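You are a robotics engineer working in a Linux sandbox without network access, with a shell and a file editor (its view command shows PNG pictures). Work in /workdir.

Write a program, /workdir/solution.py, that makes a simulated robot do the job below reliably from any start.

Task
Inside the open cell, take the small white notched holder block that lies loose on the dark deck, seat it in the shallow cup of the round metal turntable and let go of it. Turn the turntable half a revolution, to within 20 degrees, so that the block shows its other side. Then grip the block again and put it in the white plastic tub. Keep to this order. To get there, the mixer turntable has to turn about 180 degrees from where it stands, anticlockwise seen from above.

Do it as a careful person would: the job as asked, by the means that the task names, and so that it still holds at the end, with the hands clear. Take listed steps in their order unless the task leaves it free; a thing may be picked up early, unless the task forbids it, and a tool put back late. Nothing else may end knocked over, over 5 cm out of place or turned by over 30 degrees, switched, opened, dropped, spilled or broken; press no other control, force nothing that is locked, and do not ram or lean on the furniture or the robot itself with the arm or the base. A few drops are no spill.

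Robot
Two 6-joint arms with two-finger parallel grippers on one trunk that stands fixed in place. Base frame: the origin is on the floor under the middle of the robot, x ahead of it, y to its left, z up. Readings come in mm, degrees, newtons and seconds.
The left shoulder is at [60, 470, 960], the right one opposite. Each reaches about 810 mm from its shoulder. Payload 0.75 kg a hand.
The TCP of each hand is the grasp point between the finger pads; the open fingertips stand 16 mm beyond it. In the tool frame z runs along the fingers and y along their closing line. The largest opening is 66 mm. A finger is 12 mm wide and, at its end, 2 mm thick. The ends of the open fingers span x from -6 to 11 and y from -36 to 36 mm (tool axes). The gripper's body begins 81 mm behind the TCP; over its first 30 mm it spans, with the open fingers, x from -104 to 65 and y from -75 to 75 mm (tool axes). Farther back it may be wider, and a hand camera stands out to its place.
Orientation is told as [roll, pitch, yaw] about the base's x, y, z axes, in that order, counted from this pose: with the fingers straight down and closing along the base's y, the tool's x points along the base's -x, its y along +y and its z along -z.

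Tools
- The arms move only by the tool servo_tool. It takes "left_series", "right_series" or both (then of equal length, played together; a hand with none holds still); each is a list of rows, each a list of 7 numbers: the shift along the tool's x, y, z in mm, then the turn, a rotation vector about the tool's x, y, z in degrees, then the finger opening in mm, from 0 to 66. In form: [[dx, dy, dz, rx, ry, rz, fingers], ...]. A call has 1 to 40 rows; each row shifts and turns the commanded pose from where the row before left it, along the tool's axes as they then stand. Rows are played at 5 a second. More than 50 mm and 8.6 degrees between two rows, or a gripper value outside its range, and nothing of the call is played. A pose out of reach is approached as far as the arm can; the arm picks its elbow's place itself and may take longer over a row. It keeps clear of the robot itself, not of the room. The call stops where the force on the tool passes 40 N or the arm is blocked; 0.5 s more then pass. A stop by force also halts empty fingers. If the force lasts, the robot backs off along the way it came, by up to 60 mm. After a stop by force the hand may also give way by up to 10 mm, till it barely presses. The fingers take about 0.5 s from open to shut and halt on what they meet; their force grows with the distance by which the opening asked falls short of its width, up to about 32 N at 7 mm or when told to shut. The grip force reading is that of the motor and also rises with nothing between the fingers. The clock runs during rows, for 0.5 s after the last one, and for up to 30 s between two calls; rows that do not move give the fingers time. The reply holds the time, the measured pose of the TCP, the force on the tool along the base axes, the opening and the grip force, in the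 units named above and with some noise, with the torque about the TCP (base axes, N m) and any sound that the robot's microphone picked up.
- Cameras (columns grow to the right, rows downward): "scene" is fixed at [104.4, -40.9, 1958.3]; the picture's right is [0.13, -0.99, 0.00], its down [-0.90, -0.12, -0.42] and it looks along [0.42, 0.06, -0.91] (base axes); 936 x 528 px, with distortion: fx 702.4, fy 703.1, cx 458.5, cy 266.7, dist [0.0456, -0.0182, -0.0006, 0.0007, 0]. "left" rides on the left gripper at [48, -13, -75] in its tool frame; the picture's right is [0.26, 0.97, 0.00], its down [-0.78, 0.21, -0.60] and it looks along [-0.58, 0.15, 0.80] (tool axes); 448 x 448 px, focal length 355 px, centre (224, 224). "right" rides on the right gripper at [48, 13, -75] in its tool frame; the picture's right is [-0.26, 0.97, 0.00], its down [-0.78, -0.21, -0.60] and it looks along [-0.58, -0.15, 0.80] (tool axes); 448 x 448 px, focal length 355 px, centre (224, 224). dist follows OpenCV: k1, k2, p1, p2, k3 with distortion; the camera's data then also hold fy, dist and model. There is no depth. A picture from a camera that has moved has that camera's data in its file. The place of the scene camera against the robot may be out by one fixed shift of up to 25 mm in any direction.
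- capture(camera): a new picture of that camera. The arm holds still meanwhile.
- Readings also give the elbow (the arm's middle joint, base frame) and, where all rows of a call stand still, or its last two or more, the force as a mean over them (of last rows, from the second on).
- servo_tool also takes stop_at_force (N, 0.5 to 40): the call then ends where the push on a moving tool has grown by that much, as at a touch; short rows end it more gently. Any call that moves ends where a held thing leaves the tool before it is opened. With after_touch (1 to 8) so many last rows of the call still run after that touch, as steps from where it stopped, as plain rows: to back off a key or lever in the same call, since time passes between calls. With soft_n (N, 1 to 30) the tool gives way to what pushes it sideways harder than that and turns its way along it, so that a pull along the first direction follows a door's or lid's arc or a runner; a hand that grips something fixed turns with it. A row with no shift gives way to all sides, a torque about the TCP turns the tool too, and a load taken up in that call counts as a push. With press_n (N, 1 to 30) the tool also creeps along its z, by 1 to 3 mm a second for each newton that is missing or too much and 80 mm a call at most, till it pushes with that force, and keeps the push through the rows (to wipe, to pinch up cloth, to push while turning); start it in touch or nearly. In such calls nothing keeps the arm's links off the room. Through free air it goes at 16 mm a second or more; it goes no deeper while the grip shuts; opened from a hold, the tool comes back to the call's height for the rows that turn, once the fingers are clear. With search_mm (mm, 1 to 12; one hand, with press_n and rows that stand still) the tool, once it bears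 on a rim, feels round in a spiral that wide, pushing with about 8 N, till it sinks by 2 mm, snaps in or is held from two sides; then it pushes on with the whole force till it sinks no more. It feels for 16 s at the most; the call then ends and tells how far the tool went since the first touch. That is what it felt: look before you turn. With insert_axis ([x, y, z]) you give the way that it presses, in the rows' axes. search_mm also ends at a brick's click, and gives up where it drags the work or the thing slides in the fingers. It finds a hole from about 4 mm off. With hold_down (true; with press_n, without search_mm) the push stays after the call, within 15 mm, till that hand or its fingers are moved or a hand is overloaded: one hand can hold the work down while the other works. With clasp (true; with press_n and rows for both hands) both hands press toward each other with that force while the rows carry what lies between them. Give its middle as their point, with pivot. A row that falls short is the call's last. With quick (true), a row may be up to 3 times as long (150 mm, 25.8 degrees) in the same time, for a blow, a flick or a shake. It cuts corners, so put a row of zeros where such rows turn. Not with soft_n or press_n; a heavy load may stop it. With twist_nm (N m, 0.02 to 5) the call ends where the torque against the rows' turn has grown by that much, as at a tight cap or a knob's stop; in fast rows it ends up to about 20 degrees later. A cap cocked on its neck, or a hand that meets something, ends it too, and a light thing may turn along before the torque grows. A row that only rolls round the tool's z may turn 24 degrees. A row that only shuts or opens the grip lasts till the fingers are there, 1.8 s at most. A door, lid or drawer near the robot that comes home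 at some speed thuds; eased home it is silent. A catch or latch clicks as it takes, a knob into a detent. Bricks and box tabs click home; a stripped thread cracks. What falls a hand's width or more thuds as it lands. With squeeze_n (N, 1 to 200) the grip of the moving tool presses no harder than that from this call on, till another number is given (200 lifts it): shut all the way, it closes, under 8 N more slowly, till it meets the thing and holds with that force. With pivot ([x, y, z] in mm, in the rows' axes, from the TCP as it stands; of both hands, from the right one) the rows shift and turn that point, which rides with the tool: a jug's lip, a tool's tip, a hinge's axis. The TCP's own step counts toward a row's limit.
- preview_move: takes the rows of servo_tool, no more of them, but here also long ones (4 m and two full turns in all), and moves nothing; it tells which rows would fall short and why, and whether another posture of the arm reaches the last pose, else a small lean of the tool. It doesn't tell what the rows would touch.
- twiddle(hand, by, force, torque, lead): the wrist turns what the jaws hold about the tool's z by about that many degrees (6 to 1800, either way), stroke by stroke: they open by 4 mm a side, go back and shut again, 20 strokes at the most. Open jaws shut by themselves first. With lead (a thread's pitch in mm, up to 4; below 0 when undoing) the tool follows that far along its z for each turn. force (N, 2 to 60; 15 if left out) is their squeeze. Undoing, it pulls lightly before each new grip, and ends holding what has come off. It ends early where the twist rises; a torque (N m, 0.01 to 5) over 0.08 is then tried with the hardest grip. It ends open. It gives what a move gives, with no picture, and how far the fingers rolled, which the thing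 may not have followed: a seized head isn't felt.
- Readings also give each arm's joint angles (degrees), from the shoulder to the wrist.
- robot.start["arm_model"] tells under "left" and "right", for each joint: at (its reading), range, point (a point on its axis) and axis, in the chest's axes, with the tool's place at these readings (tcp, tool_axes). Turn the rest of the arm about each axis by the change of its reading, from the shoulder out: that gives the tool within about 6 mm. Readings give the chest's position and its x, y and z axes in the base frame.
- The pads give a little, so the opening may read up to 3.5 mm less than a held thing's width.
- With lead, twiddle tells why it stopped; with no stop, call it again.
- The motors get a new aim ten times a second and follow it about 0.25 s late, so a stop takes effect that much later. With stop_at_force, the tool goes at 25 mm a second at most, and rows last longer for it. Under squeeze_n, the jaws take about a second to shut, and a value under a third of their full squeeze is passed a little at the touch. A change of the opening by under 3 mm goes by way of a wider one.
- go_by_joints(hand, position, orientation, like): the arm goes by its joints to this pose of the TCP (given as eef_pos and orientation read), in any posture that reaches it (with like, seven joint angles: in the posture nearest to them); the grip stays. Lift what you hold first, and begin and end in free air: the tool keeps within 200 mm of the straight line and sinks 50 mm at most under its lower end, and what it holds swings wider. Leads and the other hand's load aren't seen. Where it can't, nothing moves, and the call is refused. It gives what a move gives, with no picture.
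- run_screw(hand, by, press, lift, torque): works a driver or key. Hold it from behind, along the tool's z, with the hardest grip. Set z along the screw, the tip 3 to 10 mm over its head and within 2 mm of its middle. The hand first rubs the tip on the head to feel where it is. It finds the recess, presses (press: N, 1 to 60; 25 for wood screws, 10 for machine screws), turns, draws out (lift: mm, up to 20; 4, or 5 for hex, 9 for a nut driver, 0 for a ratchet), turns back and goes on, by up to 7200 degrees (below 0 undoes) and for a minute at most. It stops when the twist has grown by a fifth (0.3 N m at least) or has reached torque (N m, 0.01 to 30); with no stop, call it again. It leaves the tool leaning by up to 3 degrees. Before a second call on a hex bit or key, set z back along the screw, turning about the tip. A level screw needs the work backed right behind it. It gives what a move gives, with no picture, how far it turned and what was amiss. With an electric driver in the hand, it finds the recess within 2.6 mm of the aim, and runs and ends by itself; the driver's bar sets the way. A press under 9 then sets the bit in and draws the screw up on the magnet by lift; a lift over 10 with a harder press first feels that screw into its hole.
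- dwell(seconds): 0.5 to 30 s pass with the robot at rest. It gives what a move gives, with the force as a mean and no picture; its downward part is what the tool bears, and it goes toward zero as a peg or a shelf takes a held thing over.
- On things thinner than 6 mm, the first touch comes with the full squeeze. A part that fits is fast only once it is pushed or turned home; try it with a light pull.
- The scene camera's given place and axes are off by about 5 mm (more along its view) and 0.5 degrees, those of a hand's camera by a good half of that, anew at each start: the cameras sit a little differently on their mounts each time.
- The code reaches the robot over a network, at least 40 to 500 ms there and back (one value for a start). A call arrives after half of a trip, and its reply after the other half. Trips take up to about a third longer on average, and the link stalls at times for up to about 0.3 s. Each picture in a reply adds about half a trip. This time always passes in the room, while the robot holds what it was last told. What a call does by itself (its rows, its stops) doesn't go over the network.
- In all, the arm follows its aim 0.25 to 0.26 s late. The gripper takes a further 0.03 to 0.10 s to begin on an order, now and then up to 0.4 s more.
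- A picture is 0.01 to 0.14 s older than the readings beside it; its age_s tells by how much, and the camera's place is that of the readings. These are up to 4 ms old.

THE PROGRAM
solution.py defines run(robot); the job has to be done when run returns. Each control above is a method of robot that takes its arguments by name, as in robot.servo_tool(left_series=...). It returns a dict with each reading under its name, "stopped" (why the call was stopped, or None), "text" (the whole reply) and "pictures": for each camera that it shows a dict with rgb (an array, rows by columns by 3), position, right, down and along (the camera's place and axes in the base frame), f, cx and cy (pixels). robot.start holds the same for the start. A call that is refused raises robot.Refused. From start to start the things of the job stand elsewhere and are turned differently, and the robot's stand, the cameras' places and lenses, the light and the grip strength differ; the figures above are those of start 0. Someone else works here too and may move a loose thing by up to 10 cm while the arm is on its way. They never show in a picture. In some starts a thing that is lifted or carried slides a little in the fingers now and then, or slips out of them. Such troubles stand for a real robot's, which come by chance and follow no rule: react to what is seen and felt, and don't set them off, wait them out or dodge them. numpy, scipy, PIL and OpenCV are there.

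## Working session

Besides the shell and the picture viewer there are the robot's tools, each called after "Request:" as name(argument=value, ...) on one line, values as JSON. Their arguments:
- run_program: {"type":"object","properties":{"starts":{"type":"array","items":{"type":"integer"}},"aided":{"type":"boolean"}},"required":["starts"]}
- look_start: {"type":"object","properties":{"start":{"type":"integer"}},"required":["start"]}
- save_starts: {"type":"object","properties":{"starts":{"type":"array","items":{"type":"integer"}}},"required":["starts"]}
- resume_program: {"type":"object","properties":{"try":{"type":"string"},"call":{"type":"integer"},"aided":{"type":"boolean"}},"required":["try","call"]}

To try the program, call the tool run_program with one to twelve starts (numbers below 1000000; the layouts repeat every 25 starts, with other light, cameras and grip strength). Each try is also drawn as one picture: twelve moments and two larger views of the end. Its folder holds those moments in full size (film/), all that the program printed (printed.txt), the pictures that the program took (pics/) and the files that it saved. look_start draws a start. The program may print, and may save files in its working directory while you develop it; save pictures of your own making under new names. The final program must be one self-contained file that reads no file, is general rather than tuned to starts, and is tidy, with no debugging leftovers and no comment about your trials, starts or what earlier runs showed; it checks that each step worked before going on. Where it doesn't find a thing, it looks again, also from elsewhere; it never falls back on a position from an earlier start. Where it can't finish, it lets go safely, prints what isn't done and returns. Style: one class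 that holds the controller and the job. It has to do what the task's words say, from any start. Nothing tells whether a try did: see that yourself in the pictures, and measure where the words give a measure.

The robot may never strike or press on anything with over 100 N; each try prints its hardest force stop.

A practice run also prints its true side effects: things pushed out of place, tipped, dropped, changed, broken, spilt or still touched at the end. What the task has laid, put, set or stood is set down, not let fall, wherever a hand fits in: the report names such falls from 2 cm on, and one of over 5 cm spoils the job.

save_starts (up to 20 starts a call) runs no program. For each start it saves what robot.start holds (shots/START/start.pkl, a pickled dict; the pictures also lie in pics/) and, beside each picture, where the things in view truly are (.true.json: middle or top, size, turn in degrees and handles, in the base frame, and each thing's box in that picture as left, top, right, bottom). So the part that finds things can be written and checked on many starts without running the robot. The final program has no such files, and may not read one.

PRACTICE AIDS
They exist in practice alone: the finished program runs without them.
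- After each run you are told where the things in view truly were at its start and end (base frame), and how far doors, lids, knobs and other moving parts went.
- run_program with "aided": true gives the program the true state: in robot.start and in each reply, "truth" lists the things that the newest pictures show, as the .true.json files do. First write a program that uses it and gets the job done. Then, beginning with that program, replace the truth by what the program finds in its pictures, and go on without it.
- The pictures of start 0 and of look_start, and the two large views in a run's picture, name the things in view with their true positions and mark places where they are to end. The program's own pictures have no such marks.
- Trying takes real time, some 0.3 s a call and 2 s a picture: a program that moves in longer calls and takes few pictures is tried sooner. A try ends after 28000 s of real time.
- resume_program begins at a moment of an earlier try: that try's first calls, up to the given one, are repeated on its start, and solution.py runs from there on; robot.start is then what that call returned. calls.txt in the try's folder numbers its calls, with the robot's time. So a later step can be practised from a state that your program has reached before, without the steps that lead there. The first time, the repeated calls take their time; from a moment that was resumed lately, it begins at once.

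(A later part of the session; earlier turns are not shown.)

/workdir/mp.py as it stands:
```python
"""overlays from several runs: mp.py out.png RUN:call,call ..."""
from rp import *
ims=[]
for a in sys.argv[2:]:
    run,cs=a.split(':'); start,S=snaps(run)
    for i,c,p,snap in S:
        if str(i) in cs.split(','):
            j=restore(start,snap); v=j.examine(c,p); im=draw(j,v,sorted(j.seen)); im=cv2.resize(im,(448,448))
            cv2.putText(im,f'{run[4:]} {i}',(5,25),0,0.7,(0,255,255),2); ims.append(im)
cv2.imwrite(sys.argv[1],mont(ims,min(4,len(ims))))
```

Request:
run_program(starts=[38,46,47,29,40,32,26,37])

```text
start 38: the program ran to its end; ended at 610 s after 177 calls; force stops 0; side effects: none; picture: runs/011_start38/film.png
truly, at the start (base frame, mm): large syringe holder middle [419.0, 203.0, 916.0], turned 59.0 degrees; mixer cup top [592.0, 184.0, 936.0], turned -90.0 degrees; mixer turntable middle [593.0, 184.0, 934.0], turned to -0.0 degrees (shut 0.0, open 360.0); plastic tub middle [703.0, -120.0, 944.0], turned -68.0 degrees; folded wipe middle [512.0, -659.0, 1087.0], its own corners [[474.0, -609.0, 1085.0], [472.0, -611.0, 1086.0], [472.0, -613.0, 1086.0], [475.0, -611.0, 1087.0]], 27% lying open; loading door lock middle [379.0, -353.0, 1294.0], turned to 90.0 degrees (shut 0.0, open 90.0); loading door middle [364.0, -836.0, 1422.0], turned to 0.0 degrees (shut 0.0, open 100.0); loading door handle middle [347.0, -352.0, 1370.0], turned to 0.0 degrees (shut 0.0, open 90.0)
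truly, at the end (base frame, mm): large syringe holder middle [682.0, -129.0, 933.0], turned -131.0 degrees; mixer cup top [592.0, 184.0, 936.0], turned 94.0 degrees; mixer turntable middle [593.0, 184.0, 934.0], turned to 184.3 degrees (shut 0.0, open 360.0); plastic tub middle [703.0, -120.0, 944.0], turned -68.0 degrees; loading door lock middle [379.0, -353.0, 1294.0], turned to 90.0 degrees (shut 0.0, open 90.0); loading door handle middle [347.0, -352.0, 1370.0], turned to 0.0 degrees (shut 0.0, open 90.0)
truly, parts that move: mixer turntable turns from 0 (shut) to 360 (open) degrees: -0 at the start, -0 to 184.3 on the way, 184.3 at the end; loading door lock turns from 0 (shut) to 90 (open) degrees: 90 at the start, 90 to 90 on the way, 90 at the end; loading door turns from 0 (shut) to 100 (open) degrees: 0 at the start, 0 to 0 on the way, 0 at the end; loading door handle turns from 0 (shut) to 90 (open) degrees: 0 at the start, 0 to 0 on the way, 0 at the end
Done: find the turntable and the tub.
Done: seat the block in the cup.
The turntable has turned by 92 degrees.
The turntable has turned by 184 degrees.
Done: turn the turntable by half a revolution.
Trying again: the block is not where it was.
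Done: put the block in the tub.
t=610 calls=178 cpu=261

start 46: the program ran to its end; ended at 306 s after 90 calls; force stops 0; side effects: none; picture: runs/011_start46/film.png
truly, at the start (base frame, mm): large syringe holder middle [435.0, 209.0, 916.0], turned 175.0 degrees; mixer cup top [542.0, 184.0, 936.0], turned -90.0 degrees; mixer turntable middle [543.0, 184.0, 934.0], turned to -0.0 degrees (shut 0.0, open 360.0); plastic tub middle [504.0, 41.0, 944.0], turned -180.0 degrees; folded wipe middle [462.0, -659.0, 1087.0], its own corners [[424.0, -609.0, 1085.0], [422.0, -611.0, 1086.0], [422.0, -613.0, 1086.0], [425.0, -611.0, 1087.0]], 27% lying open; loading door lock middle [329.0, -353.0, 1294.0], turned to 90.0 degrees (shut 0.0, open 90.0); loading door middle [314.0, -836.0, 1422.0], turned to 0.0 degrees (shut 0.0, open 100.0); loading door handle middle [297.0, -352.0, 1370.0], turned to 0.0 degrees (shut 0.0, open 90.0)
truly, at the end (base frame, mm): large syringe holder middle [477.0, 46.0, 933.0], turned -45.0 degrees; mixer cup top [542.0, 184.0, 936.0], turned 94.0 degrees; mixer turntable middle [543.0, 184.0, 934.0], turned to 184.1 degrees (shut 0.0, open 360.0); plastic tub middle [504.0, 41.0, 944.0], turned -180.0 degrees; folded wipe middle [462.0, -659.0, 1087.0], its own corners [[424.0, -609.0, 1085.0], [422.0, -611.0, 1086.0], [422.0, -613.0, 1086.0], [425.0, -611.0, 1087.0]], 27% lying open; loading door lock middle [329.0, -353.0, 1294.0], turned to 90.0 degrees (shut 0.0, open 90.0); loading door middle [314.0, -836.0, 1422.0], turned to 0.0 degrees (shut 0.0, open 100.0); loading door handle middle [297.0, -352.0, 1370.0], turned to 0.0 degrees (shut 0.0, open 90.0)
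truly, parts that move: mixer turntable turns from 0 (shut) to 360 (open) degrees: -0 at the start, -0 to 184.1 on the way, 184.1 at the end; loading door lock turns from 0 (shut) to 90 (open) degrees: 90 at the start, 90 to 90 on the way, 90 at the end; loading door turns from 0 (shut) to 100 (open) degrees: 0 at the start, 0 to 0 on the way, 0 at the end; loading door handle turns from 0 (shut) to 90 (open) degrees: 0 at the start, 0 to 0 on the way, 0 at the end
Done: find the turntable and the tub.
Trying again: the block is not where it was.
Done: seat the block in the cup.
The turntable has turned by 92 degrees.
The turntable has turned by 184 degrees.
Done: turn the turntable by half a revolution.
Done: put the block in the tub.
t=306 calls=91 cpu=141

start 47: the program ran to its end; ended at 317 s after 93 calls; force stops 0; side effects: none; picture: runs/011_start47/film.png
truly, at the start (base frame, mm): large syringe holder middle [431.0, 296.0, 916.0], turned 171.0 degrees; mixer cup top [542.0, 234.0, 936.0], turned -90.0 degrees; mixer turntable middle [543.0, 234.0, 934.0], turned to -0.0 degrees (shut 0.0, open 360.0); plastic tub middle [480.0, -80.0, 944.0], turned -1.0 degrees; folded wipe middle [462.0, -609.0, 1087.0], its own corners [[424.0, -559.0, 1085.0], [422.0, -561.0, 1086.0], [422.0, -563.0, 1086.0], [425.0, -561.0, 1087.0]], 27% lying open; loading door middle [314.0, -786.0, 1422.0], turned to 0.0 degrees (shut 0.0, open 100.0); loading door lock middle [329.0, -303.0, 1294.0], turned to 90.0 degrees (shut 0.0, open 90.0)
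truly, at the end (base frame, mm): large syringe holder middle [467.0, -78.0, 933.0], turned -55.0 degrees; mixer cup top [542.0, 234.0, 936.0], turned 90.0 degrees; mixer turntable middle [543.0, 234.0, 934.0], turned to 179.7 degrees (shut 0.0, open 360.0); plastic tub middle [480.0, -80.0, 944.0], turned -1.0 degrees; folded wipe middle [462.0, -609.0, 1087.0], its own corners [[424.0, -559.0, 1085.0], [422.0, -561.0, 1086.0], [422.0, -563.0, 1086.0], [425.0, -561.0, 1087.0]], 27% lying open; loading door middle [314.0, -786.0, 1422.0], turned to 0.0 degrees (shut 0.0, open 100.0); loading door lock middle [329.0, -303.0, 1294.0], turned to 90.0 degrees (shut 0.0, open 90.0)
truly, parts that move: mixer turntable turns from 0 (shut) to 360 (open) degrees: -0 at the start, -0.2 to 179.7 on the way, 179.7 at the end; loading door turns from 0 (shut) to 100 (open) degrees: 0 at the start, 0 to 0 on the way, 0 at the end; loading door lock turns from 0 (shut) to 90 (open) degrees: 90 at the start, 90 to 90 on the way, 90 at the end
Done: find the turntable and the tub.
Trying again: the block is not where it was.
Done: seat the block in the cup.
The turntable has turned by 85 degrees.
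The turntable has turned by 179 degrees.
Done: turn the turntable by half a revolution.
Done: put the block in the tub.
t=317 calls=94 cpu=135

start 29: the program ran to its end; ended at 439 s after 114 calls; force stops 0; side effects: none; picture: runs/011_start29/film.png
truly, at the start (base frame, mm): large syringe holder middle [376.0, 222.0, 916.0], turned -6.0 degrees; mixer cup top [542.0, 134.0, 936.0], turned -90.0 degrees; mixer turntable middle [543.0, 134.0, 934.0], turned to -0.0 degrees (shut 0.0, open 360.0); plastic tub middle [511.0, -25.0, 944.0], turned 20.0 degrees; folded wipe middle [462.0, -709.0, 1087.0], its own corners [[424.0, -659.0, 1085.0], [422.0, -661.0, 1086.0], [422.0, -663.0, 1086.0], [425.0, -661.0, 1087.0]], 27% lying open; loading door middle [314.0, -886.0, 1422.0], turned to 0.0 degrees (shut 0.0, open 100.0)
truly, at the end (base frame, mm): large syringe holder middle [507.0, -31.0, 933.0], turned -67.0 degrees; mixer cup top [542.0, 134.0, 936.0], turned 88.0 degrees; mixer turntable middle [543.0, 134.0, 934.0], turned to 178.5 degrees (shut 0.0, open 360.0); plastic tub middle [511.0, -25.0, 944.0], turned 20.0 degrees; folded wipe middle [462.0, -709.0, 1087.0], its own corners [[424.0, -659.0, 1085.0], [422.0, -661.0, 1086.0], [422.0, -663.0, 1086.0], [425.0, -661.0, 1087.0]], 27% lying open; loading door middle [314.0, -886.0, 1422.0], turned to 0.0 degrees (shut 0.0, open 100.0)
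truly, parts that move: mixer turntable turns from 0 (shut) to 360 (open) degrees: -0 at the start, -0.4 to 178.5 on the way, 178.5 at the end; loading door turns from 0 (shut) to 100 (open) degrees: 0 at the start, 0 to 0 on the way, 0 at the end
Done: find the turntable and the tub.
Trying again: the block has slipped out of the fingers.
Trying again: the block has slipped out of the fingers.
Done: seat the block in the cup.
The turntable has turned by 89 degrees.
The turntable has turned by 178 degrees.
Done: turn the turntable by half a revolution.
Done: put the block in the tub.
t=439 calls=115 cpu=187

start 40: the program ran to its end; ended at 400 s after 120 calls; force stops 0; side effects: none; picture: runs/011_start40/film.png
truly, at the start (base frame, mm): large syringe holder middle [360.0, 213.0, 916.0], turned 121.0 degrees; mixer cup top [542.0, 184.0, 936.0], turned -90.0 degrees; mixer turntable middle [543.0, 184.0, 934.0], turned to -0.0 degrees (shut 0.0, open 360.0); plastic tub middle [437.0, -86.0, 944.0], turned 165.0 degrees; folded wipe middle [462.0, -659.0, 1087.0], its own corners [[424.0, -609.0, 1085.0], [422.0, -611.0, 1086.0], [422.0, -613.0, 1086.0], [425.0, -611.0, 1087.0]], 27% lying open; loading door lock middle [329.0, -353.0, 1294.0], turned to 90.0 degrees (shut 0.0, open 90.0); loading door middle [314.0, -836.0, 1422.0], turned to 0.0 degrees (shut 0.0, open 100.0); loading door handle middle [297.0, -352.0, 1370.0], turned to 0.0 degrees (shut 0.0, open 90.0)
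truly, at the end (base frame, mm): large syringe holder middle [424.0, -71.0, 920.0], turned 74.0 degrees; mixer cup top [542.0, 184.0, 936.0], turned 94.0 degrees; mixer turntable middle [543.0, 184.0, 934.0], turned to 184.8 degrees (shut 0.0, open 360.0); plastic tub middle [437.0, -86.0, 944.0], turned 165.0 degrees; loading door lock middle [329.0, -353.0, 1294.0], turned to 90.0 degrees (shut 0.0, open 90.0); loading door handle middle [297.0, -352.0, 1370.0], turned to 0.0 degrees (shut 0.0, open 90.0)
truly, parts that move: mixer turntable turns from 0 (shut) to 360 (open) degrees: -0 at the start, -0 to 184.8 on the way, 184.8 at the end; loading door lock turns from 0 (shut) to 90 (open) degrees: 90 at the start, 90 to 90 on the way, 90 at the end; loading door turns from 0 (shut) to 100 (open) degrees: 0 at the start, 0 to 0 on the way, 0 at the end; loading door handle turns from 0 (shut) to 90 (open) degrees: 0 at the start, 0 to 0 on the way, 0 at the end; left hatch lock turns from 0 (shut) to 90 (open) degrees: 0 at the start, 0 to 0 on the way, 0 at the end
Done: find the turntable and the tub.
Done: seat the block in the cup.
The turntable has turned by 93 degrees.
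The turntable has turned by 185 degrees.
Done: turn the turntable by half a revolution.
Trying again: the block is not where it was.
Done: put the block in the tub.
t=400 calls=121 cpu=175

start 32: the program ran to its end; ended at 559 s after 150 calls; force stops 0; side effects: none; picture: runs/011_start32/film.png
truly, at the start (base frame, mm): large syringe holder middle [444.0, 159.0, 916.0], turned 41.0 degrees; mixer cup top [542.0, 134.0, 936.0], turned -90.0 degrees; mixer turntable middle [543.0, 134.0, 934.0], turned to -0.0 degrees (shut 0.0, open 360.0); plastic tub middle [497.0, -81.0, 944.0], turned -146.0 degrees; folded wipe middle [462.0, -709.0, 1087.0], its own corners [[424.0, -659.0, 1085.0], [422.0, -661.0, 1086.0], [422.0, -663.0, 1086.0], [425.0, -661.0, 1087.0]], 27% lying open; loading door lock middle [329.0, -403.0, 1294.0], turned to 90.0 degrees (shut 0.0, open 90.0); loading door handle middle [297.0, -402.0, 1370.0], turned to 0.0 degrees (shut 0.0, open 90.0); loading door middle [314.0, -886.0, 1422.0], turned to 0.0 degrees (shut 0.0, open 100.0)
truly, at the end (base frame, mm): large syringe holder middle [372.0, 37.0, 916.0], turned 57.0 degrees; mixer cup top [542.0, 134.0, 936.0], turned 85.0 degrees; mixer turntable middle [543.0, 134.0, 934.0], turned to 175.3 degrees (shut 0.0, open 360.0); plastic tub middle [474.0, -127.0, 944.0], turned -145.0 degrees; loading door lock middle [329.0, -403.0, 1294.0], turned to 90.0 degrees (shut 0.0, open 90.0); loading door handle middle [297.0, -402.0, 1370.0], turned to 0.0 degrees (shut 0.0, open 90.0); left hatch lock middle [48.0, 683.0, 1150.0], turned to 0.0 degrees (shut 0.0, open 90.0)
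truly, parts that move: mixer turntable turns from 0 (shut) to 360 (open) degrees: -0 at the start, -0.3 to 175.3 on the way, 175.3 at the end; loading door lock turns from 0 (shut) to 90 (open) degrees: 90 at the start, 90 to 90 on the way, 90 at the end; loading door handle turns from 0 (shut) to 90 (open) degrees: 0 at the start, 0 to 0 on the way, 0 at the end; loading door turns from 0 (shut) to 100 (open) degrees: 0 at the start, 0 to 0 on the way, 0 at the end; left hatch lock turns from 0 (shut) to 90 (open) degrees: 0 at the start, 0 to 0 on the way, 0 at the end
Done: find the turntable and the tub.
Done: seat the block in the cup.
The turntable has turned by 88 degrees.
The turntable has turned by 176 degrees.
Done: turn the turntable by half a revolution.
Trying again: the tub is not where it was.
Stopped: the tub was not found. Not done: put the block in the tub.
t=559 calls=151 cpu=285

start 26: the program ran to its end; ended at 319 s after 83 calls; force stops 0; side effects: none; picture: runs/011_start26/film.png
truly, at the start (base frame, mm): large syringe holder middle [484.0, 302.0, 916.0], turned 136.0 degrees; mixer cup top [592.0, 184.0, 936.0], turned -90.0 degrees; mixer turntable middle [593.0, 184.0, 934.0], turned to -0.0 degrees (shut 0.0, open 360.0); plastic tub middle [547.0, -6.0, 944.0], turned 62.0 degrees; folded wipe middle [512.0, -659.0, 1087.0], its own corners [[474.0, -609.0, 1085.0], [472.0, -611.0, 1086.0], [472.0, -613.0, 1086.0], [475.0, -611.0, 1087.0]], 27% lying open; loading door lock middle [379.0, -353.0, 1294.0], turned to 90.0 degrees (shut 0.0, open 90.0); loading door middle [364.0, -836.0, 1422.0], turned to 0.0 degrees (shut 0.0, open 100.0); loading door handle middle [347.0, -352.0, 1370.0], turned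 to 0.0 degrees (shut 0.0, open 90.0)
truly, at the end (base frame, mm): large syringe holder middle [545.0, -3.0, 933.0], turned -30.0 degrees; mixer turntable middle [593.0, 184.0, 934.0], turned to 182.9 degrees (shut 0.0, open 360.0); plastic tub middle [547.0, -6.0, 944.0], turned 62.0 degrees; folded wipe middle [512.0, -659.0, 1087.0], its own corners [[474.0, -609.0, 1085.0], [472.0, -611.0, 1086.0], [472.0, -613.0, 1086.0], [475.0, -611.0, 1087.0]], 27% lying open; loading door lock middle [379.0, -353.0, 1294.0], turned to 90.0 degrees (shut 0.0, open 90.0); loading door middle [364.0, -836.0, 1422.0], turned to 0.0 degrees (shut 0.0, open 100.0); loading door handle middle [347.0, -352.0, 1370.0], turned to 0.0 degrees (shut 0.0, open 90.0)
truly, parts that move: mixer turntable turns from 0 (shut) to 360 (open) degrees: -0 at the start, -0 to 182.9 on the way, 182.9 at the end; loading door lock turns from 0 (shut) to 90 (open) degrees: 90 at the start, 90 to 90 on the way, 90 at the end; loading door turns from 0 (shut) to 100 (open) degrees: 0 at the start, 0 to 0 on the way, 0 at the end; loading door handle turns from 0 (shut) to 90 (open) degrees: 0 at the start, 0 to 0 on the way, 0 at the end
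Done: find the turntable and the tub.
Done: seat the block in the cup.
The turntable has turned by 91 degrees.
The turntable has turned by 185 degrees.
Done: turn the turntable by half a revolution.
Done: put the block in the tub.
t=319 calls=84 cpu=141

start 37: the program ran to its end; ended at 384 s after 109 calls; force stops 0; side effects: none; picture: runs/011_start37/film.png
truly, at the start (base frame, mm): large syringe holder middle [484.0, 87.0, 916.0], turned 24.0 degrees; mixer cup top [592.0, 84.0, 936.0], turned -90.0 degrees; mixer turntable middle [593.0, 84.0, 934.0], turned to -0.0 degrees (shut 0.0, open 360.0); plastic tub middle [655.0, -58.0, 944.0], turned 98.0 degrees
truly, at the end (base frame, mm): large syringe holder middle [648.0, -52.0, 933.0], turned 18.0 degrees; mixer cup top [592.0, 84.0, 936.0], turned 93.0 degrees; mixer turntable middle [593.0, 84.0, 934.0], turned to 182.9 degrees (shut 0.0, open 360.0); plastic tub middle [655.0, -58.0, 944.0], turned 98.0 degrees
truly, parts that move: mixer turntable turns from 0 (shut) to 360 (open) degrees: -0 at the start, -0.5 to 182.9 on the way, 182.9 at the end
Done: find the turntable and the tub.
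Done: seat the block in the cup.
The turntable has turned by 92 degrees.
The turntable has turned by 183 degrees.
Done: turn the turntable by half a revolution.
Done: put the block in the tub.
t=384 calls=110 cpu=192
```

```bash
cd /workdir; awk '/DELIVER tub/{f=1} f' runs/011_start32/log.txt | grep -v "grip\|plan_" | cut -c1-170 | sed 's/dq \[[^]]*\] d \[[^]]*\]//' | head -90
```

```text
  182 #59 DELIVER tub
  182 #59 LOCATE block False
  185 #60   drive l 22 q [ 38.  18.  67. -20.  78. -82.]  at [ 500.  211. 1077.] F [-3.  2. -4.] w 66.0
  185 #61   look left | block 0.89/1.0/0 cup 0.95/1.0/0 tub 0.83/0.5/0 | block@cup [ 1.   1.9 17.7] yaw 104 tilt 0 missed []
  185 #61 PICK ('left', 'base', 7)
  224 #63   drive l 22 q [ 34.  23.  65.   0.  72. 137.]  at [ 505.  167. 1028.] F [ 7. -6.  5.] w 66.0
  224 #64   look left | block 0.99/0.7/2 cup 0.70/0.6/0 | block@cup [ 0.9  2.  18. ] yaw 104 tilt 0 missed []
  229 #65   drive l 7 q [ 34.  26.  69.   0.  66. 137.]  at [517. 163. 988.] F [14. -9.  5.] w 66.0
  229 #66   look left | block 0.92/0.7/2 cup 0.67/0.5/0 | block@cup [ 1.   2.  17.9] yaw 104 tilt 0 missed []
  233 #67   drive l 7 q [ 34.  29.  70.   0.  62. 137.]  at [523. 158. 958.] F [ 0. -0. -1.] w 66.0
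  233 #68   look left | block 0.93/0.7/1 cup 0.72/0.3/1 | block@cup [ 1.   2.  17.9] yaw 104 tilt 0 missed []
  234 #70   look left | block 0.89/0.5/1 cup 0.76/0.2/0 | block@left [22.9 -0.3 14.9] yaw 179 tilt 172 missed []
  239 #71   drive l 7 q [ 34.  24.  67.   0.  71. 137.]  at [ 506.  167. 1020.] F [ 9. -6.  4.] w 34.0
  239 #71 PUT ('left', 'base', 7)
  239 #72   look left | block 0.96/0.5/0 cup 0.78/0.3/1 | block@left [22.9 -0.4 14.9] yaw 179 tilt 172 missed []
  245 #73   drive l 16 q [ 57.  33.  59.   1.  80. 164.]  at [349.  11. 969.] F [-4.  6. -4.] w 34.0
  245 #74   look left | block 0.94/0.5/0 | block@left [22.9 -0.4 14.8] yaw 179 tilt 171 missed []
  248 #75   drive l 7 q [ 57.  35.  62.   1.  75. 164.]  at [352.   8. 938.] F [ 0. -1. -1.] w 34.0
  248 #76   look left | block 0.94/0.5/0 | block@left [22.9 -0.4 14.8] yaw 179 tilt 171 missed []
  251 #77   drive l 4 q [ 57.  36.  63.   1.  73. 164.]  at [354.   5. 925.] F [  9. -12.   2.] w 34.0
  256 #79   drive l 7 q [ 57.  33.  59.   1.  79. 164.]  at [352.  11. 969.] F [ 6. -8.  2.] w 45.0
  257 #80 LOCATE block True
  261 #81   drive l 22 q [ 66.  26.  60.  -5.  65. 138.]  at [ 316.  -54. 1053.] F [  8. -20.   8.] w 66.0
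  261 #82   look left | block 1.00/1.0/2 cup 0.96/0.3/1 tub 1.00/0.2/3 | block@base [360.8 -18.2 915. ] yaw 108 tilt 0 missed []
  261 #82 USE right
  261 #82 PARK
  282 #83   drive l 22 q [ 15. -19.  89.  -0. 110.  -0.]  at [ 291.  410. 1167.] F [-4.  0. -7.] w 66.0
  282 #83 LOCATE tub
  286 #84   drive r 12 q [-95. -46. 112.  21.  94. -90.]  at [ 117. -641. 1158.] F [ 4.  0. -1.] w 66.0
  297 #86   drive r 20 q [ 55. -46. 110.   0. 116.  -0.]  at [ 114. -393. 1143.] F [ -2.  -8. -10.] w 66.0
  304 #87   drive r 22 q [  44.    4.   85.  -26.   60. -107.]  at [ 460. -188. 1112.] F [-1.  1. -2.] w 66.0
  304 #88   look right | block 0.98/0.9/3 cup 0.88/0.1/7 fingers 0.89/0.9/4 tub 0.99/0.8/6 | block@base [364.4 -15.7 914.7] yaw 109 tilt 0 missed []
  304 #88 LOCATE block True
  308 #89   drive r 22 q [  58.    9.   86.  -23.   58. -108.]  at [ 379.  -85. 1058.] F [ 1.  1. -2.] w 66.0
  308 #90   look right | block 0.99/1.0/1 cup 0.86/0.3/1 fingers 0.85/0.9/0 tub 0.87/0.4/2 | block@base [365.4 -15.3 914.6] yaw 109 tilt 0 missed []
  308 #90 PICK ('right', 'tub', 9)
  313 #91   drive r 22 q [ 53.  39.  44.   3.  95. -55.]  at [372. -33. 994.] F [12. 16.  6.] w 66.0
  313 #92   look right | block 0.94/1.0/4 | block@base [365.2 -15.5 914.7] yaw 109 tilt 0 missed []
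  317 #93   drive r 7 q [ 54.  38.  52.   3.  88. -55.]  at [371. -31. 958.] F [-0.  1. -2.] w 66.0
  317 #94   look right | block 0.93/1.0/1 | block@base [365.  -15.6 914.8] yaw 109 tilt 0 missed []
  320 #95   drive r 7 q [ 54.  38.  58.   3.  82. -56.]  at [370. -31. 926.] F [-3. -4. -3.] w 66.0
  320 #96   look right | block 0.88/1.0/2 | block@base [364.8 -15.7 914.9] yaw 109 tilt 0 missed []
  322 #98   look right | block 0.96/0.8/0 | block@right [-15.8   0.1  12.4] yaw -180 tilt 176 missed []
  326 #99   drive r 7 q [ 53.  38.  44.   3.  96. -55.]  at [373. -33. 998.] F [6. 7. 4.] w 34.0
  326 #99 PUT ('right', 'tub', 9)
  326 #100   look right | block 0.92/0.8/0 | block@right [-15.8   0.1  12.4] yaw -180 tilt 176 missed []
  336 #101   drive r 16 q [44. 29. 54. -2. 77. 90.]  at [ 466.  -81. 1041.] F [5. 4. 1.] w 34.0
  336 #102   look right | block 0.90/0.8/1 | block@right [-15.8   0.1  12.5] yaw -180 tilt 176 missed ['tub']
  336 #102 RECOVER the tub is not where it was
  336 #102 LOCATE tub
  340 #103   drive r 16 q [53. 21. 59.  3. 77. 92.]  at [ 372.  -34. 1093.] F [11. 14.  7.] w 34.0
  340 #104   look right | block 0.85/0.8/1 cup 0.96/0.3/2 | block@right [-15.9   0.1  12.5] yaw -180 tilt 176 missed ['tub']
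  340 #104   search tub (False,) NONE 4s
  340 #105   look scene |  |  missed []
  340 #105   search tub (False,) NONE 7s
  355 #106   drive r 16 q [59. 19. 59. 11. 67. 84.]  at [ 318.   27. 1127.] F [10. 16.  9.] w 34.0
  355 #107   look right | block 0.93/0.8/0 cup 1.00/0.1/0 | block@right [-15.9   0.1  12.5] yaw -180 tilt 176 missed []
  355 #107   search tub (False,) NONE 5s
  355 #108   look scene | cup 0.86/0.6/0 |  missed []
  355 #108   search tub (False,) NONE 7s
  371 #109   drive r 16 q [56. 12. 62.  1. 84. 98.]  at [ 329.  -64. 1139.] F [ 8. 10.  8.] w 34.0
  371 #110   look right | block 0.89/0.8/0 cup 1.00/0.3/0 | block@right [-16.    0.1  13.6] yaw -180 tilt 174 missed []
  371 #110   search tub (False,) NONE 4s
  371 #111   look scene | cup 0.69/0.3/0 |  missed []
  371 #111   search tub (False,) NONE 7s
  387 #112   drive r 16 q [65. 26. 59. 13. 60. 42.]  at [ 275.   90. 1070.] F [-1. -0. -2.] w 34.0
  387 #113   look right | block 0.89/0.8/2 cup 0.78/0.3/2 | block@right [-15.5   0.1  15.2] yaw -180 tilt 170 missed []
  387 #113   search tub (False,) NONE 5s
  387 #114   look scene | cup 0.93/1.0/0 |  missed []
  387 #114   search tub (False,) NONE 7s
  403 #115   drive r 16 q [59. 19. 60.  9. 75. 61.]  at [ 307.    5. 1107.] F [10. 14.  9.] w 34.0
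  403 #116   look right | block 0.79/0.8/0 | block@right [-15.6   0.1  15.2] yaw -180 tilt 170 missed []
  403 #116   search tub (False,) NONE 5s
  403 #117   look scene | cup 0.91/0.7/0 |  missed []
  403 #117   search tub (False,) NONE 7s
  419 #118   drive r 16 q [53. 14. 61.  1. 87. 76.]  at [ 349.  -82. 1124.] F [ 0. -0. -2.] w 34.0
  419 #119   look right | block 0.90/0.8/1 cup 0.94/0.3/1 | block@right [-15.6   0.1  15.3] yaw -180 tilt 170 missed []
  419 #119   search tub (False,) NONE 4s
  419 #120   look scene | block 0.96/0.2/1 | block@right [-15.6   0.1  15.3] yaw -180 tilt 170 missed []
  419 #120   search tub (False,) NONE 7s
  435 #121   drive r 16 q [64. 26. 59. 11. 64. 27.]  at [ 292.   70. 1060.] F [-2. -2. -4.] w 34.0
  435 #122   look right | block 0.91/0.8/1 cup 0.90/0.3/1 | block@right [-15.    0.1  16.7] yaw -180 tilt 167 missed []
  435 #122   search tub (False,) NONE 4s
  435 #123   look scene | cup 0.92/1.0/0 |  missed []
  435 #123   search tub (False,) NONE 7s
  451 #124   drive r 16 q [54. 22. 60.  6. 75. 41.]  at [ 363.  -19. 1082.] F [-5. -5. -8.] w 34.0
  451 #125   look right | block 0.93/0.8/0 cup 0.95/0.2/0 | block@right [-15.1   0.1  16.8] yaw -180 tilt 167 missed []
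  451 #125   search tub (False,) NONE 4s
  451 #126   look scene | cup 0.88/0.3/0 |  missed []
  451 #126   search tub (False,) NONE 7s
```

```bash
cd /workdir; python3 mp.py /tmp/a.png 011_start32:90,100,102,104,105,107,110,113,114,119,122,125 && echo ok
```

```text
ok
```

View /tmp/a.png

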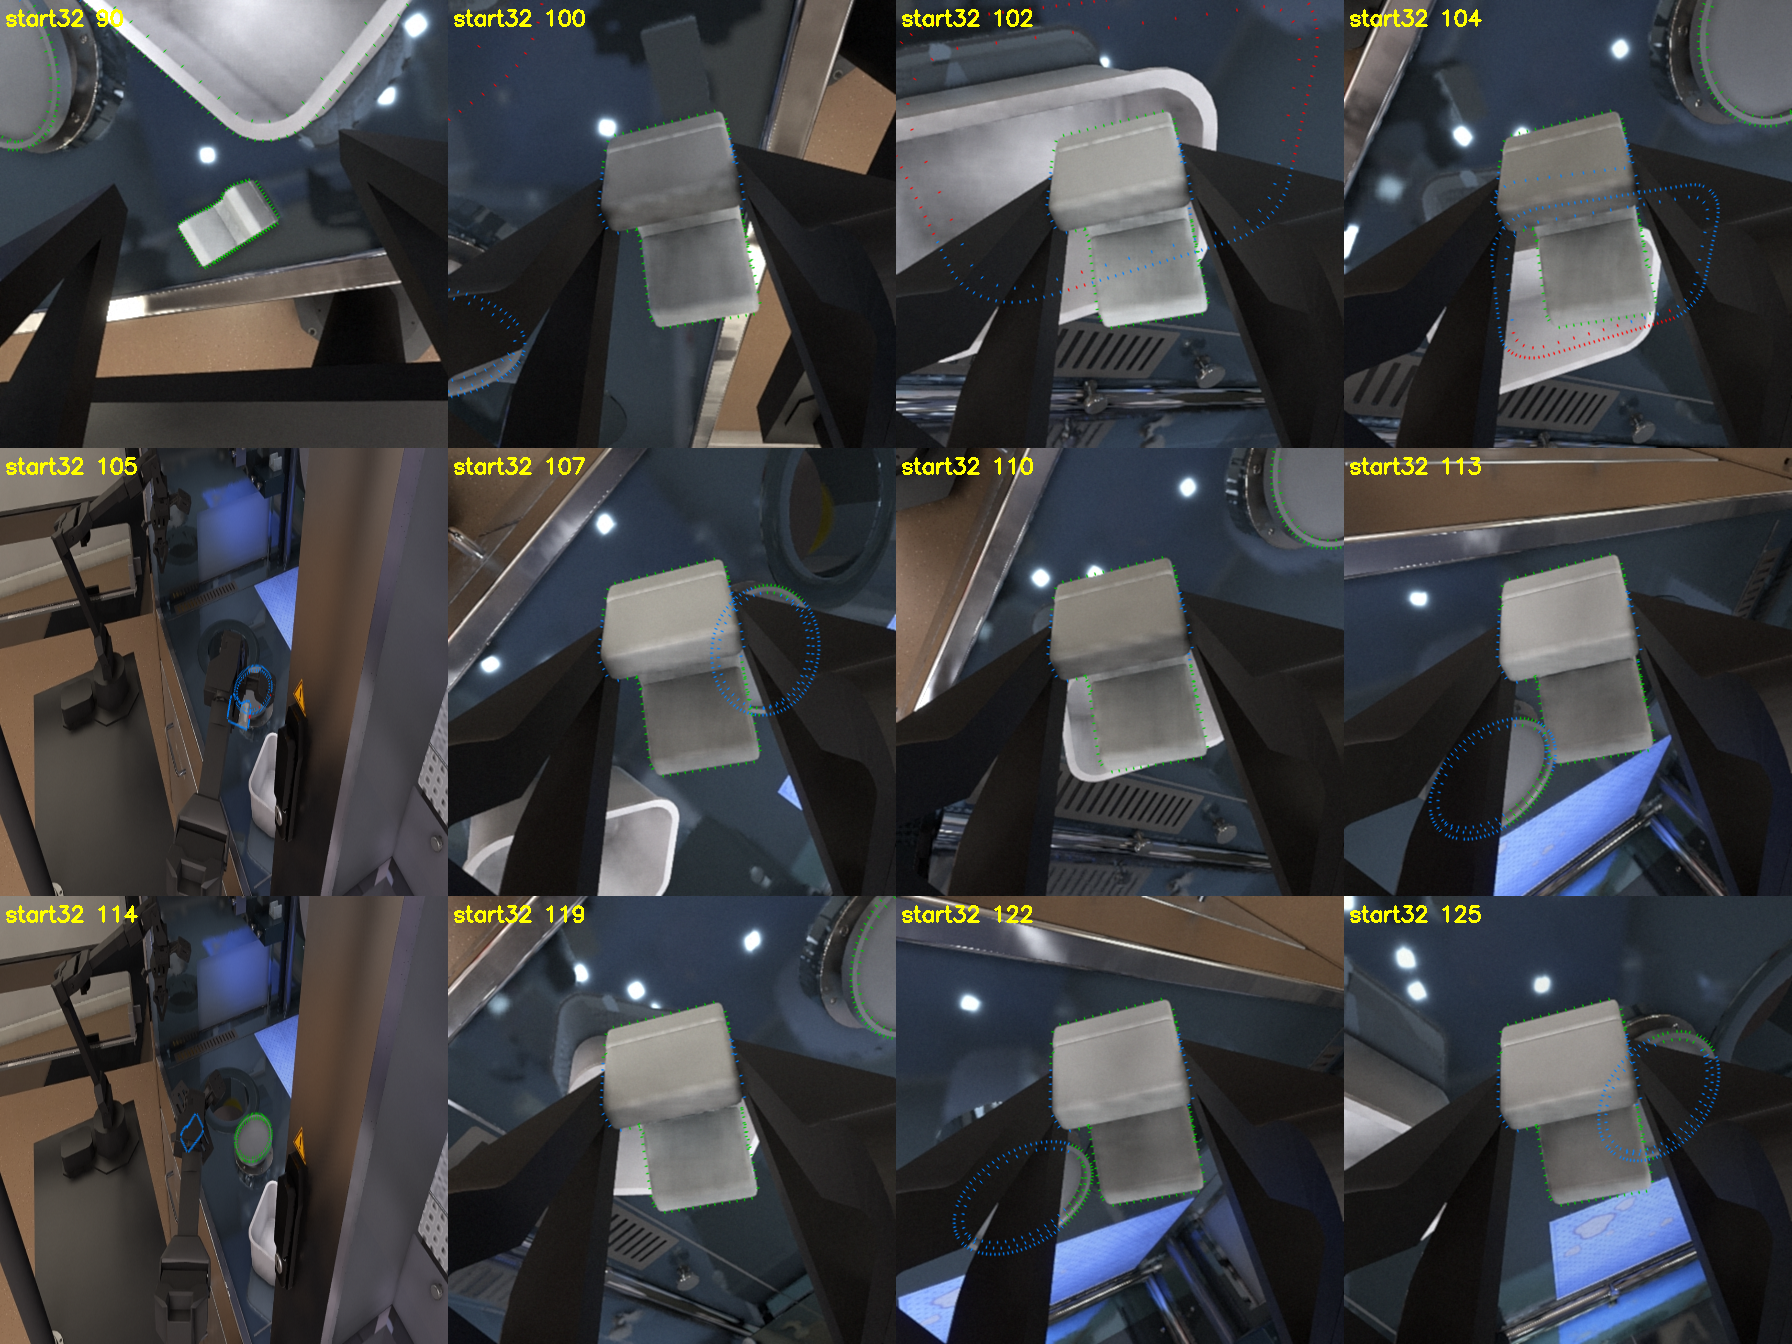

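```bash
cd /workdir; for s in 38 40 29; do echo "== $s"; grep -B3 -A7 RECOVER runs/011_start$s/log.txt | grep -v "grip\|plan_put\|drive" | cut -c1-165; done; grep -h "PICK\|PUT" runs/011_start38/log.txt
```

```text
== 38
  411 #128   plan_transfer ('right', 'tub', array([0., 0., 1.]), '') cost 61.7 [ 55  55  65  -7  -1 -17   5  51 -96  64  79   2 -39] 1s
  420 #130   look right | fingers 0.95/0.8/0 |  missed ['block', 'cup']
  420 #130 RECOVER the block is not where it was
  420 #130 LOCATE block True
  425 #132   look right |  |  missed ['block']
  425 #132   search block (True,) block 1.00/1.0/0 block@base [443.3 194.2 915.9] yaw 48 tilt 2 4s
  432 #134   look right | block 0.99/1.0/3 cup 0.91/0.9/4 | block@base [446.  193.8 916.8] yaw 48 tilt 2 missed []
== 40
  305 #91   plan_transfer ('right', 'tub', array([0., 0., 1.]), '') cost 6.9 [-80 -11 -37   2  61  99  -1 -41 -15 -45 -54 -73  59] 1s
  309 #93   look right | cup 0.58/1.0/1 |  missed ['block']
  309 #93 RECOVER the block is not where it was
  313 #94 LOCATE block True
  316 #96   look right | cup 0.98/0.3/1 tub 0.97/0.2/1 |  missed ['block']
  316 #96   search block (True,) block 1.00/1.0/0 block@base [410.6 118.7 914.8] yaw 35 tilt 1 3s
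== 29
   66 #15   look left | block 0.94/0.5/0 | block@left [23.   0.1 13.1] yaw -179 tilt 178 missed []
   70 #16   STOP stopped in row 13 (left hand): the held thing left the tool; the commanded pose is now the measured one
   70 #16 RECOVER the block has slipped out of the fingers
   75 #18 LOCATE block True
   78 #20   look left | cup 0.96/0.6/0 |  missed ['block']
   78 #20   search block (True,) block 0.94/1.0/1 block@base [397.1 215.8 915.2] yaw 170 tilt 0 18s
--
  128 #30   look left | block 0.94/0.5/0 | block@left [22.5 -0.  13.3] yaw -180 tilt 177 missed []
  132 #31   STOP stopped in row 14 (left hand): the held thing left the tool; the commanded pose is now the measured one
  132 #31 RECOVER the block has slipped out of the fingers
  137 #33 LOCATE block True
  140 #35   look left | cup 0.94/0.4/1 |  missed ['block']
  140 #35   search block (True,) block 0.97/1.0/1 block@base [369.4 219.5 914. ] yaw 170 tilt 1 3s
   34 #6 PICK ('left', 'cup', 2)
   62 #15 PUT ('left', 'cup', 2)
  168 #60 PICK ('left', 'base', 3)
  217 #69 PUT ('left', 'base', 3)
  239 #80 PICK ('left', 'base', 5)
  291 #90 PUT ('left', 'base', 5)
  310 #101 PICK ('left', 'base', 4)
  349 #110 PUT ('left', 'base', 4)
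  411 #128 PICK ('right', 'tub', 64)
  432 #134 PICK ('right', 'base', 14)
  484 #143 PUT ('right', 'base', 14)
  509 #154 PICK ('right', 'tub', 51)
  544 #164 PUT ('right', 'tub', 51)
```

```bash
cd /workdir; awk '/DELIVER tub/{f=1} f' runs/011_start38/log.txt | grep -v "grip\|plan_put\|drive\| [01]s$" | cut -c1-175 | grep -v "block@left\|block@right" | sed 's/array(\[0., 0., 1.\])//' | head -75; python3 mp.py /tmp/a.png 011_start38:125,128,130,132 011_start40:91,93,96 011_start38:168
```

```text
  165 #58 DELIVER tub
  165 #58 LOCATE block False
  168 #60   look left | block 0.78/1.0/1 cup 0.95/1.0/0 tub 0.81/0.2/0 | block@cup [ 0.5  0.2 16.8] yaw 143 tilt 0 missed []
  168 #60   plan_transfer ('right', 'tub', , '') cost 1345.4 [-80 -65  14 100 -92  78  23  82 -56  56  90 -91 100] 11s
  168 #60   plan_transfer ('right', 'tub', , 'lying') cost 53.8 [ 52 -94  48  -4  -3 100  53  29   4  79  74  -5 -42] 8s
  168 #60   plan_transfer ('left', 'base', , '') cost 3.1 [  37   86   23   -1   58  100 -100   33  -83   -1    2  -98  100] 14s
  168 #60 PICK ('left', 'base', 3)
  202 #62   look left | block 0.89/1.0/4 cup 0.80/0.7/4 tub 1.00/0.1/0 | block@cup [ 0.4  0.5 17.4] yaw 143 tilt 1 missed []
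  207 #64   look left | block 0.82/1.0/1 cup 0.83/0.6/1 | block@cup [ 0.4  0.5 17.6] yaw 143 tilt 1 missed []
  211 #66   look left | block 0.80/1.0/2 cup 0.56/0.4/1 | block@cup [ 0.4  0.5 17.7] yaw 143 tilt 1 missed []
  217 #69 PUT ('left', 'base', 3)
  236 #78 LOCATE block True
  239 #80   look left | block 0.85/1.0/1 cup 0.89/0.7/1 | block@base [415.9  67.1 915.5] yaw -147 tilt 0 missed []
  239 #80   plan_transfer ('right', 'tub', , '') cost 129.5 [ 28  16  65 -28  46  15  84  23 100  84  50  22  -3] 11s
  239 #80   plan_transfer ('right', 'tub', , 'lying') cost 64.9 [ 20  39  47  12  28 100  14  63 -95  74  79   8 -61] 9s
  239 #80   plan_transfer ('left', 'base', , '') cost 5.3 [ -13  -80   57    1   58 -100 -100    2  -93    0    1  -82  100] 14s
  239 #80 PICK ('left', 'base', 5)
  279 #83   look left | block 1.00/1.0/4 | block@base [416.   67.1 915.5] yaw -148 tilt 0 missed []
  283 #85   look left | block 0.97/1.0/1 | block@base [416.   67.1 915.5] yaw -148 tilt 0 missed []
  286 #87   look left | block 0.96/1.0/2 | block@base [415.9  67.2 915.5] yaw -148 tilt 0 missed []
  291 #90 PUT ('left', 'base', 5)
  307 #99 LOCATE block True
  310 #101   look left | block 1.00/1.0/0 | block@base [419.2  22.8 915.7] yaw -167 tilt 0 missed []
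  310 #101   plan_transfer ('right', 'tub', , '') cost 245.1 [ 53  72  71   9  38  77  65  99   4  37  51 -88  97] 7s
  310 #101   plan_transfer ('right', 'tub', , 'lying') cost 55.0 [ 41 -52  64 -12  19  -2  65  44   3  75  64  -2 -49] 6s
  310 #101   plan_transfer ('left', 'base', , '') cost 4.1 [  69  -86   50    0   57  100 -100   63  -73    0    1  -86  -99] 9s
  310 #101 PICK ('left', 'base', 4)
  335 #103   look left | block 0.94/0.8/1 | block@base [419.   23.1 915.7] yaw -168 tilt 0 missed []
  340 #105   look left | block 0.88/0.8/0 | block@base [418.9  23.2 915.7] yaw -168 tilt 0 missed []
  343 #107   look left | block 0.90/0.9/4 | block@base [419.   23.  915.7] yaw -168 tilt 0 missed []
  349 #110 PUT ('left', 'base', 4)
  364 #119 LOCATE block True
  368 #121   look left | block 1.00/1.0/0 cup 1.00/0.3/0 | block@base [419.2 120.3 915.6] yaw -131 tilt 0 missed []
  368 #121   plan_transfer ('right', 'tub', , '') cost 64.0 [ 54  55  69  -7   0 -21   4  54 -95  68  77   7 -36] 11s
  368 #121 USE right
  368 #121 PARK
  384 #122 LOCATE tub
  407 #126   look right | tub 0.96/0.9/4 |  missed []
  407 #126 LOCATE block True
  411 #128   look right | block 0.97/1.0/1 cup 0.96/0.3/1 fingers 0.91/0.8/2 | block@base [417.5 118.4 915.3] yaw -132 tilt 0 missed []
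  411 #128 PICK ('right', 'tub', 64)
  420 #130   look right | fingers 0.95/0.8/0 |  missed ['block', 'cup']
  420 #130 RECOVER the block is not where it was
  420 #130 LOCATE block True
  425 #132   look right |  |  missed ['block']
  425 #132   search block (True,) block 1.00/1.0/0 block@base [443.3 194.2 915.9] yaw 48 tilt 2 4s
  432 #134   look right | block 0.99/1.0/3 cup 0.91/0.9/4 | block@base [446.  193.8 916.8] yaw 48 tilt 2 missed []
  432 #134   plan_transfer ('right', 'tub', , '') cost 82.9 [-39 -42 -86 -14 -19  -5  37  47 -96  58  69   3 -33] 11s
  432 #134   plan_transfer ('right', 'tub', , 'lying') cost 50.8 [-80  66 -47   7  22 -68  42  49   3  75  71  -7 -56] 7s
  432 #134   plan_transfer ('right', 'base', , '') cost 14.1 [ -37  -95  -93    0   39  100 -100 -100  -27    0    0  -85   18] 11s
  432 #134 PICK ('right', 'base', 14)
  467 #136   look right | block 0.99/1.0/6 | block@base [446.5 194.3 916.2] yaw 48 tilt 1 missed ['cup']
  472 #138   look right | block 0.94/1.0/6 cup 0.53/0.5/5 | block@base [446.5 193.  915.1] yaw 48 tilt 0 missed []
  476 #140   look right | block 0.62/1.0/1 cup 0.56/0.3/2 | block@base [446.4 192.6 915.1] yaw 48 tilt 0 missed []
  484 #143 PUT ('right', 'base', 14)
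  504 #152 LOCATE block True
  509 #154   look right | block 0.82/1.0/1 | block@base [ 416.  -138.6  915.5] yaw -50 tilt 0 missed []
  509 #154   plan_transfer ('right', 'tub', , '') cost 51.4 [-80  66 -40 -28   1   1  43  53   3  74  70 -10 -59] 11s
  509 #154 PICK ('right', 'tub', 51)
  531 #157   look right | block 0.90/0.9/1 | block@base [ 416.4 -138.3  915.5] yaw -50 tilt 0 missed []
  535 #159   look right | block 0.90/0.9/4 | block@base [ 416.5 -139.4  915.5] yaw -50 tilt 0 missed []
  538 #161   look right | block 0.94/0.8/3 | block@base [ 416.8 -139.8  915.5] yaw -50 tilt 0 missed []
  544 #164 PUT ('right', 'tub', 51)
  568 #174   look right | tub 0.88/0.3/0 |  missed []
  568 #174 PARK
  578 #176   look scene | cup 0.91/1.0/0 tub 0.97/1.0/0 |  missed []
  578 #176   search block (True,) block 0.94/0.6/2 block@tub [ 2.  25.2 32.4] yaw 88 tilt 94 43s
  578 #176 PARK
```

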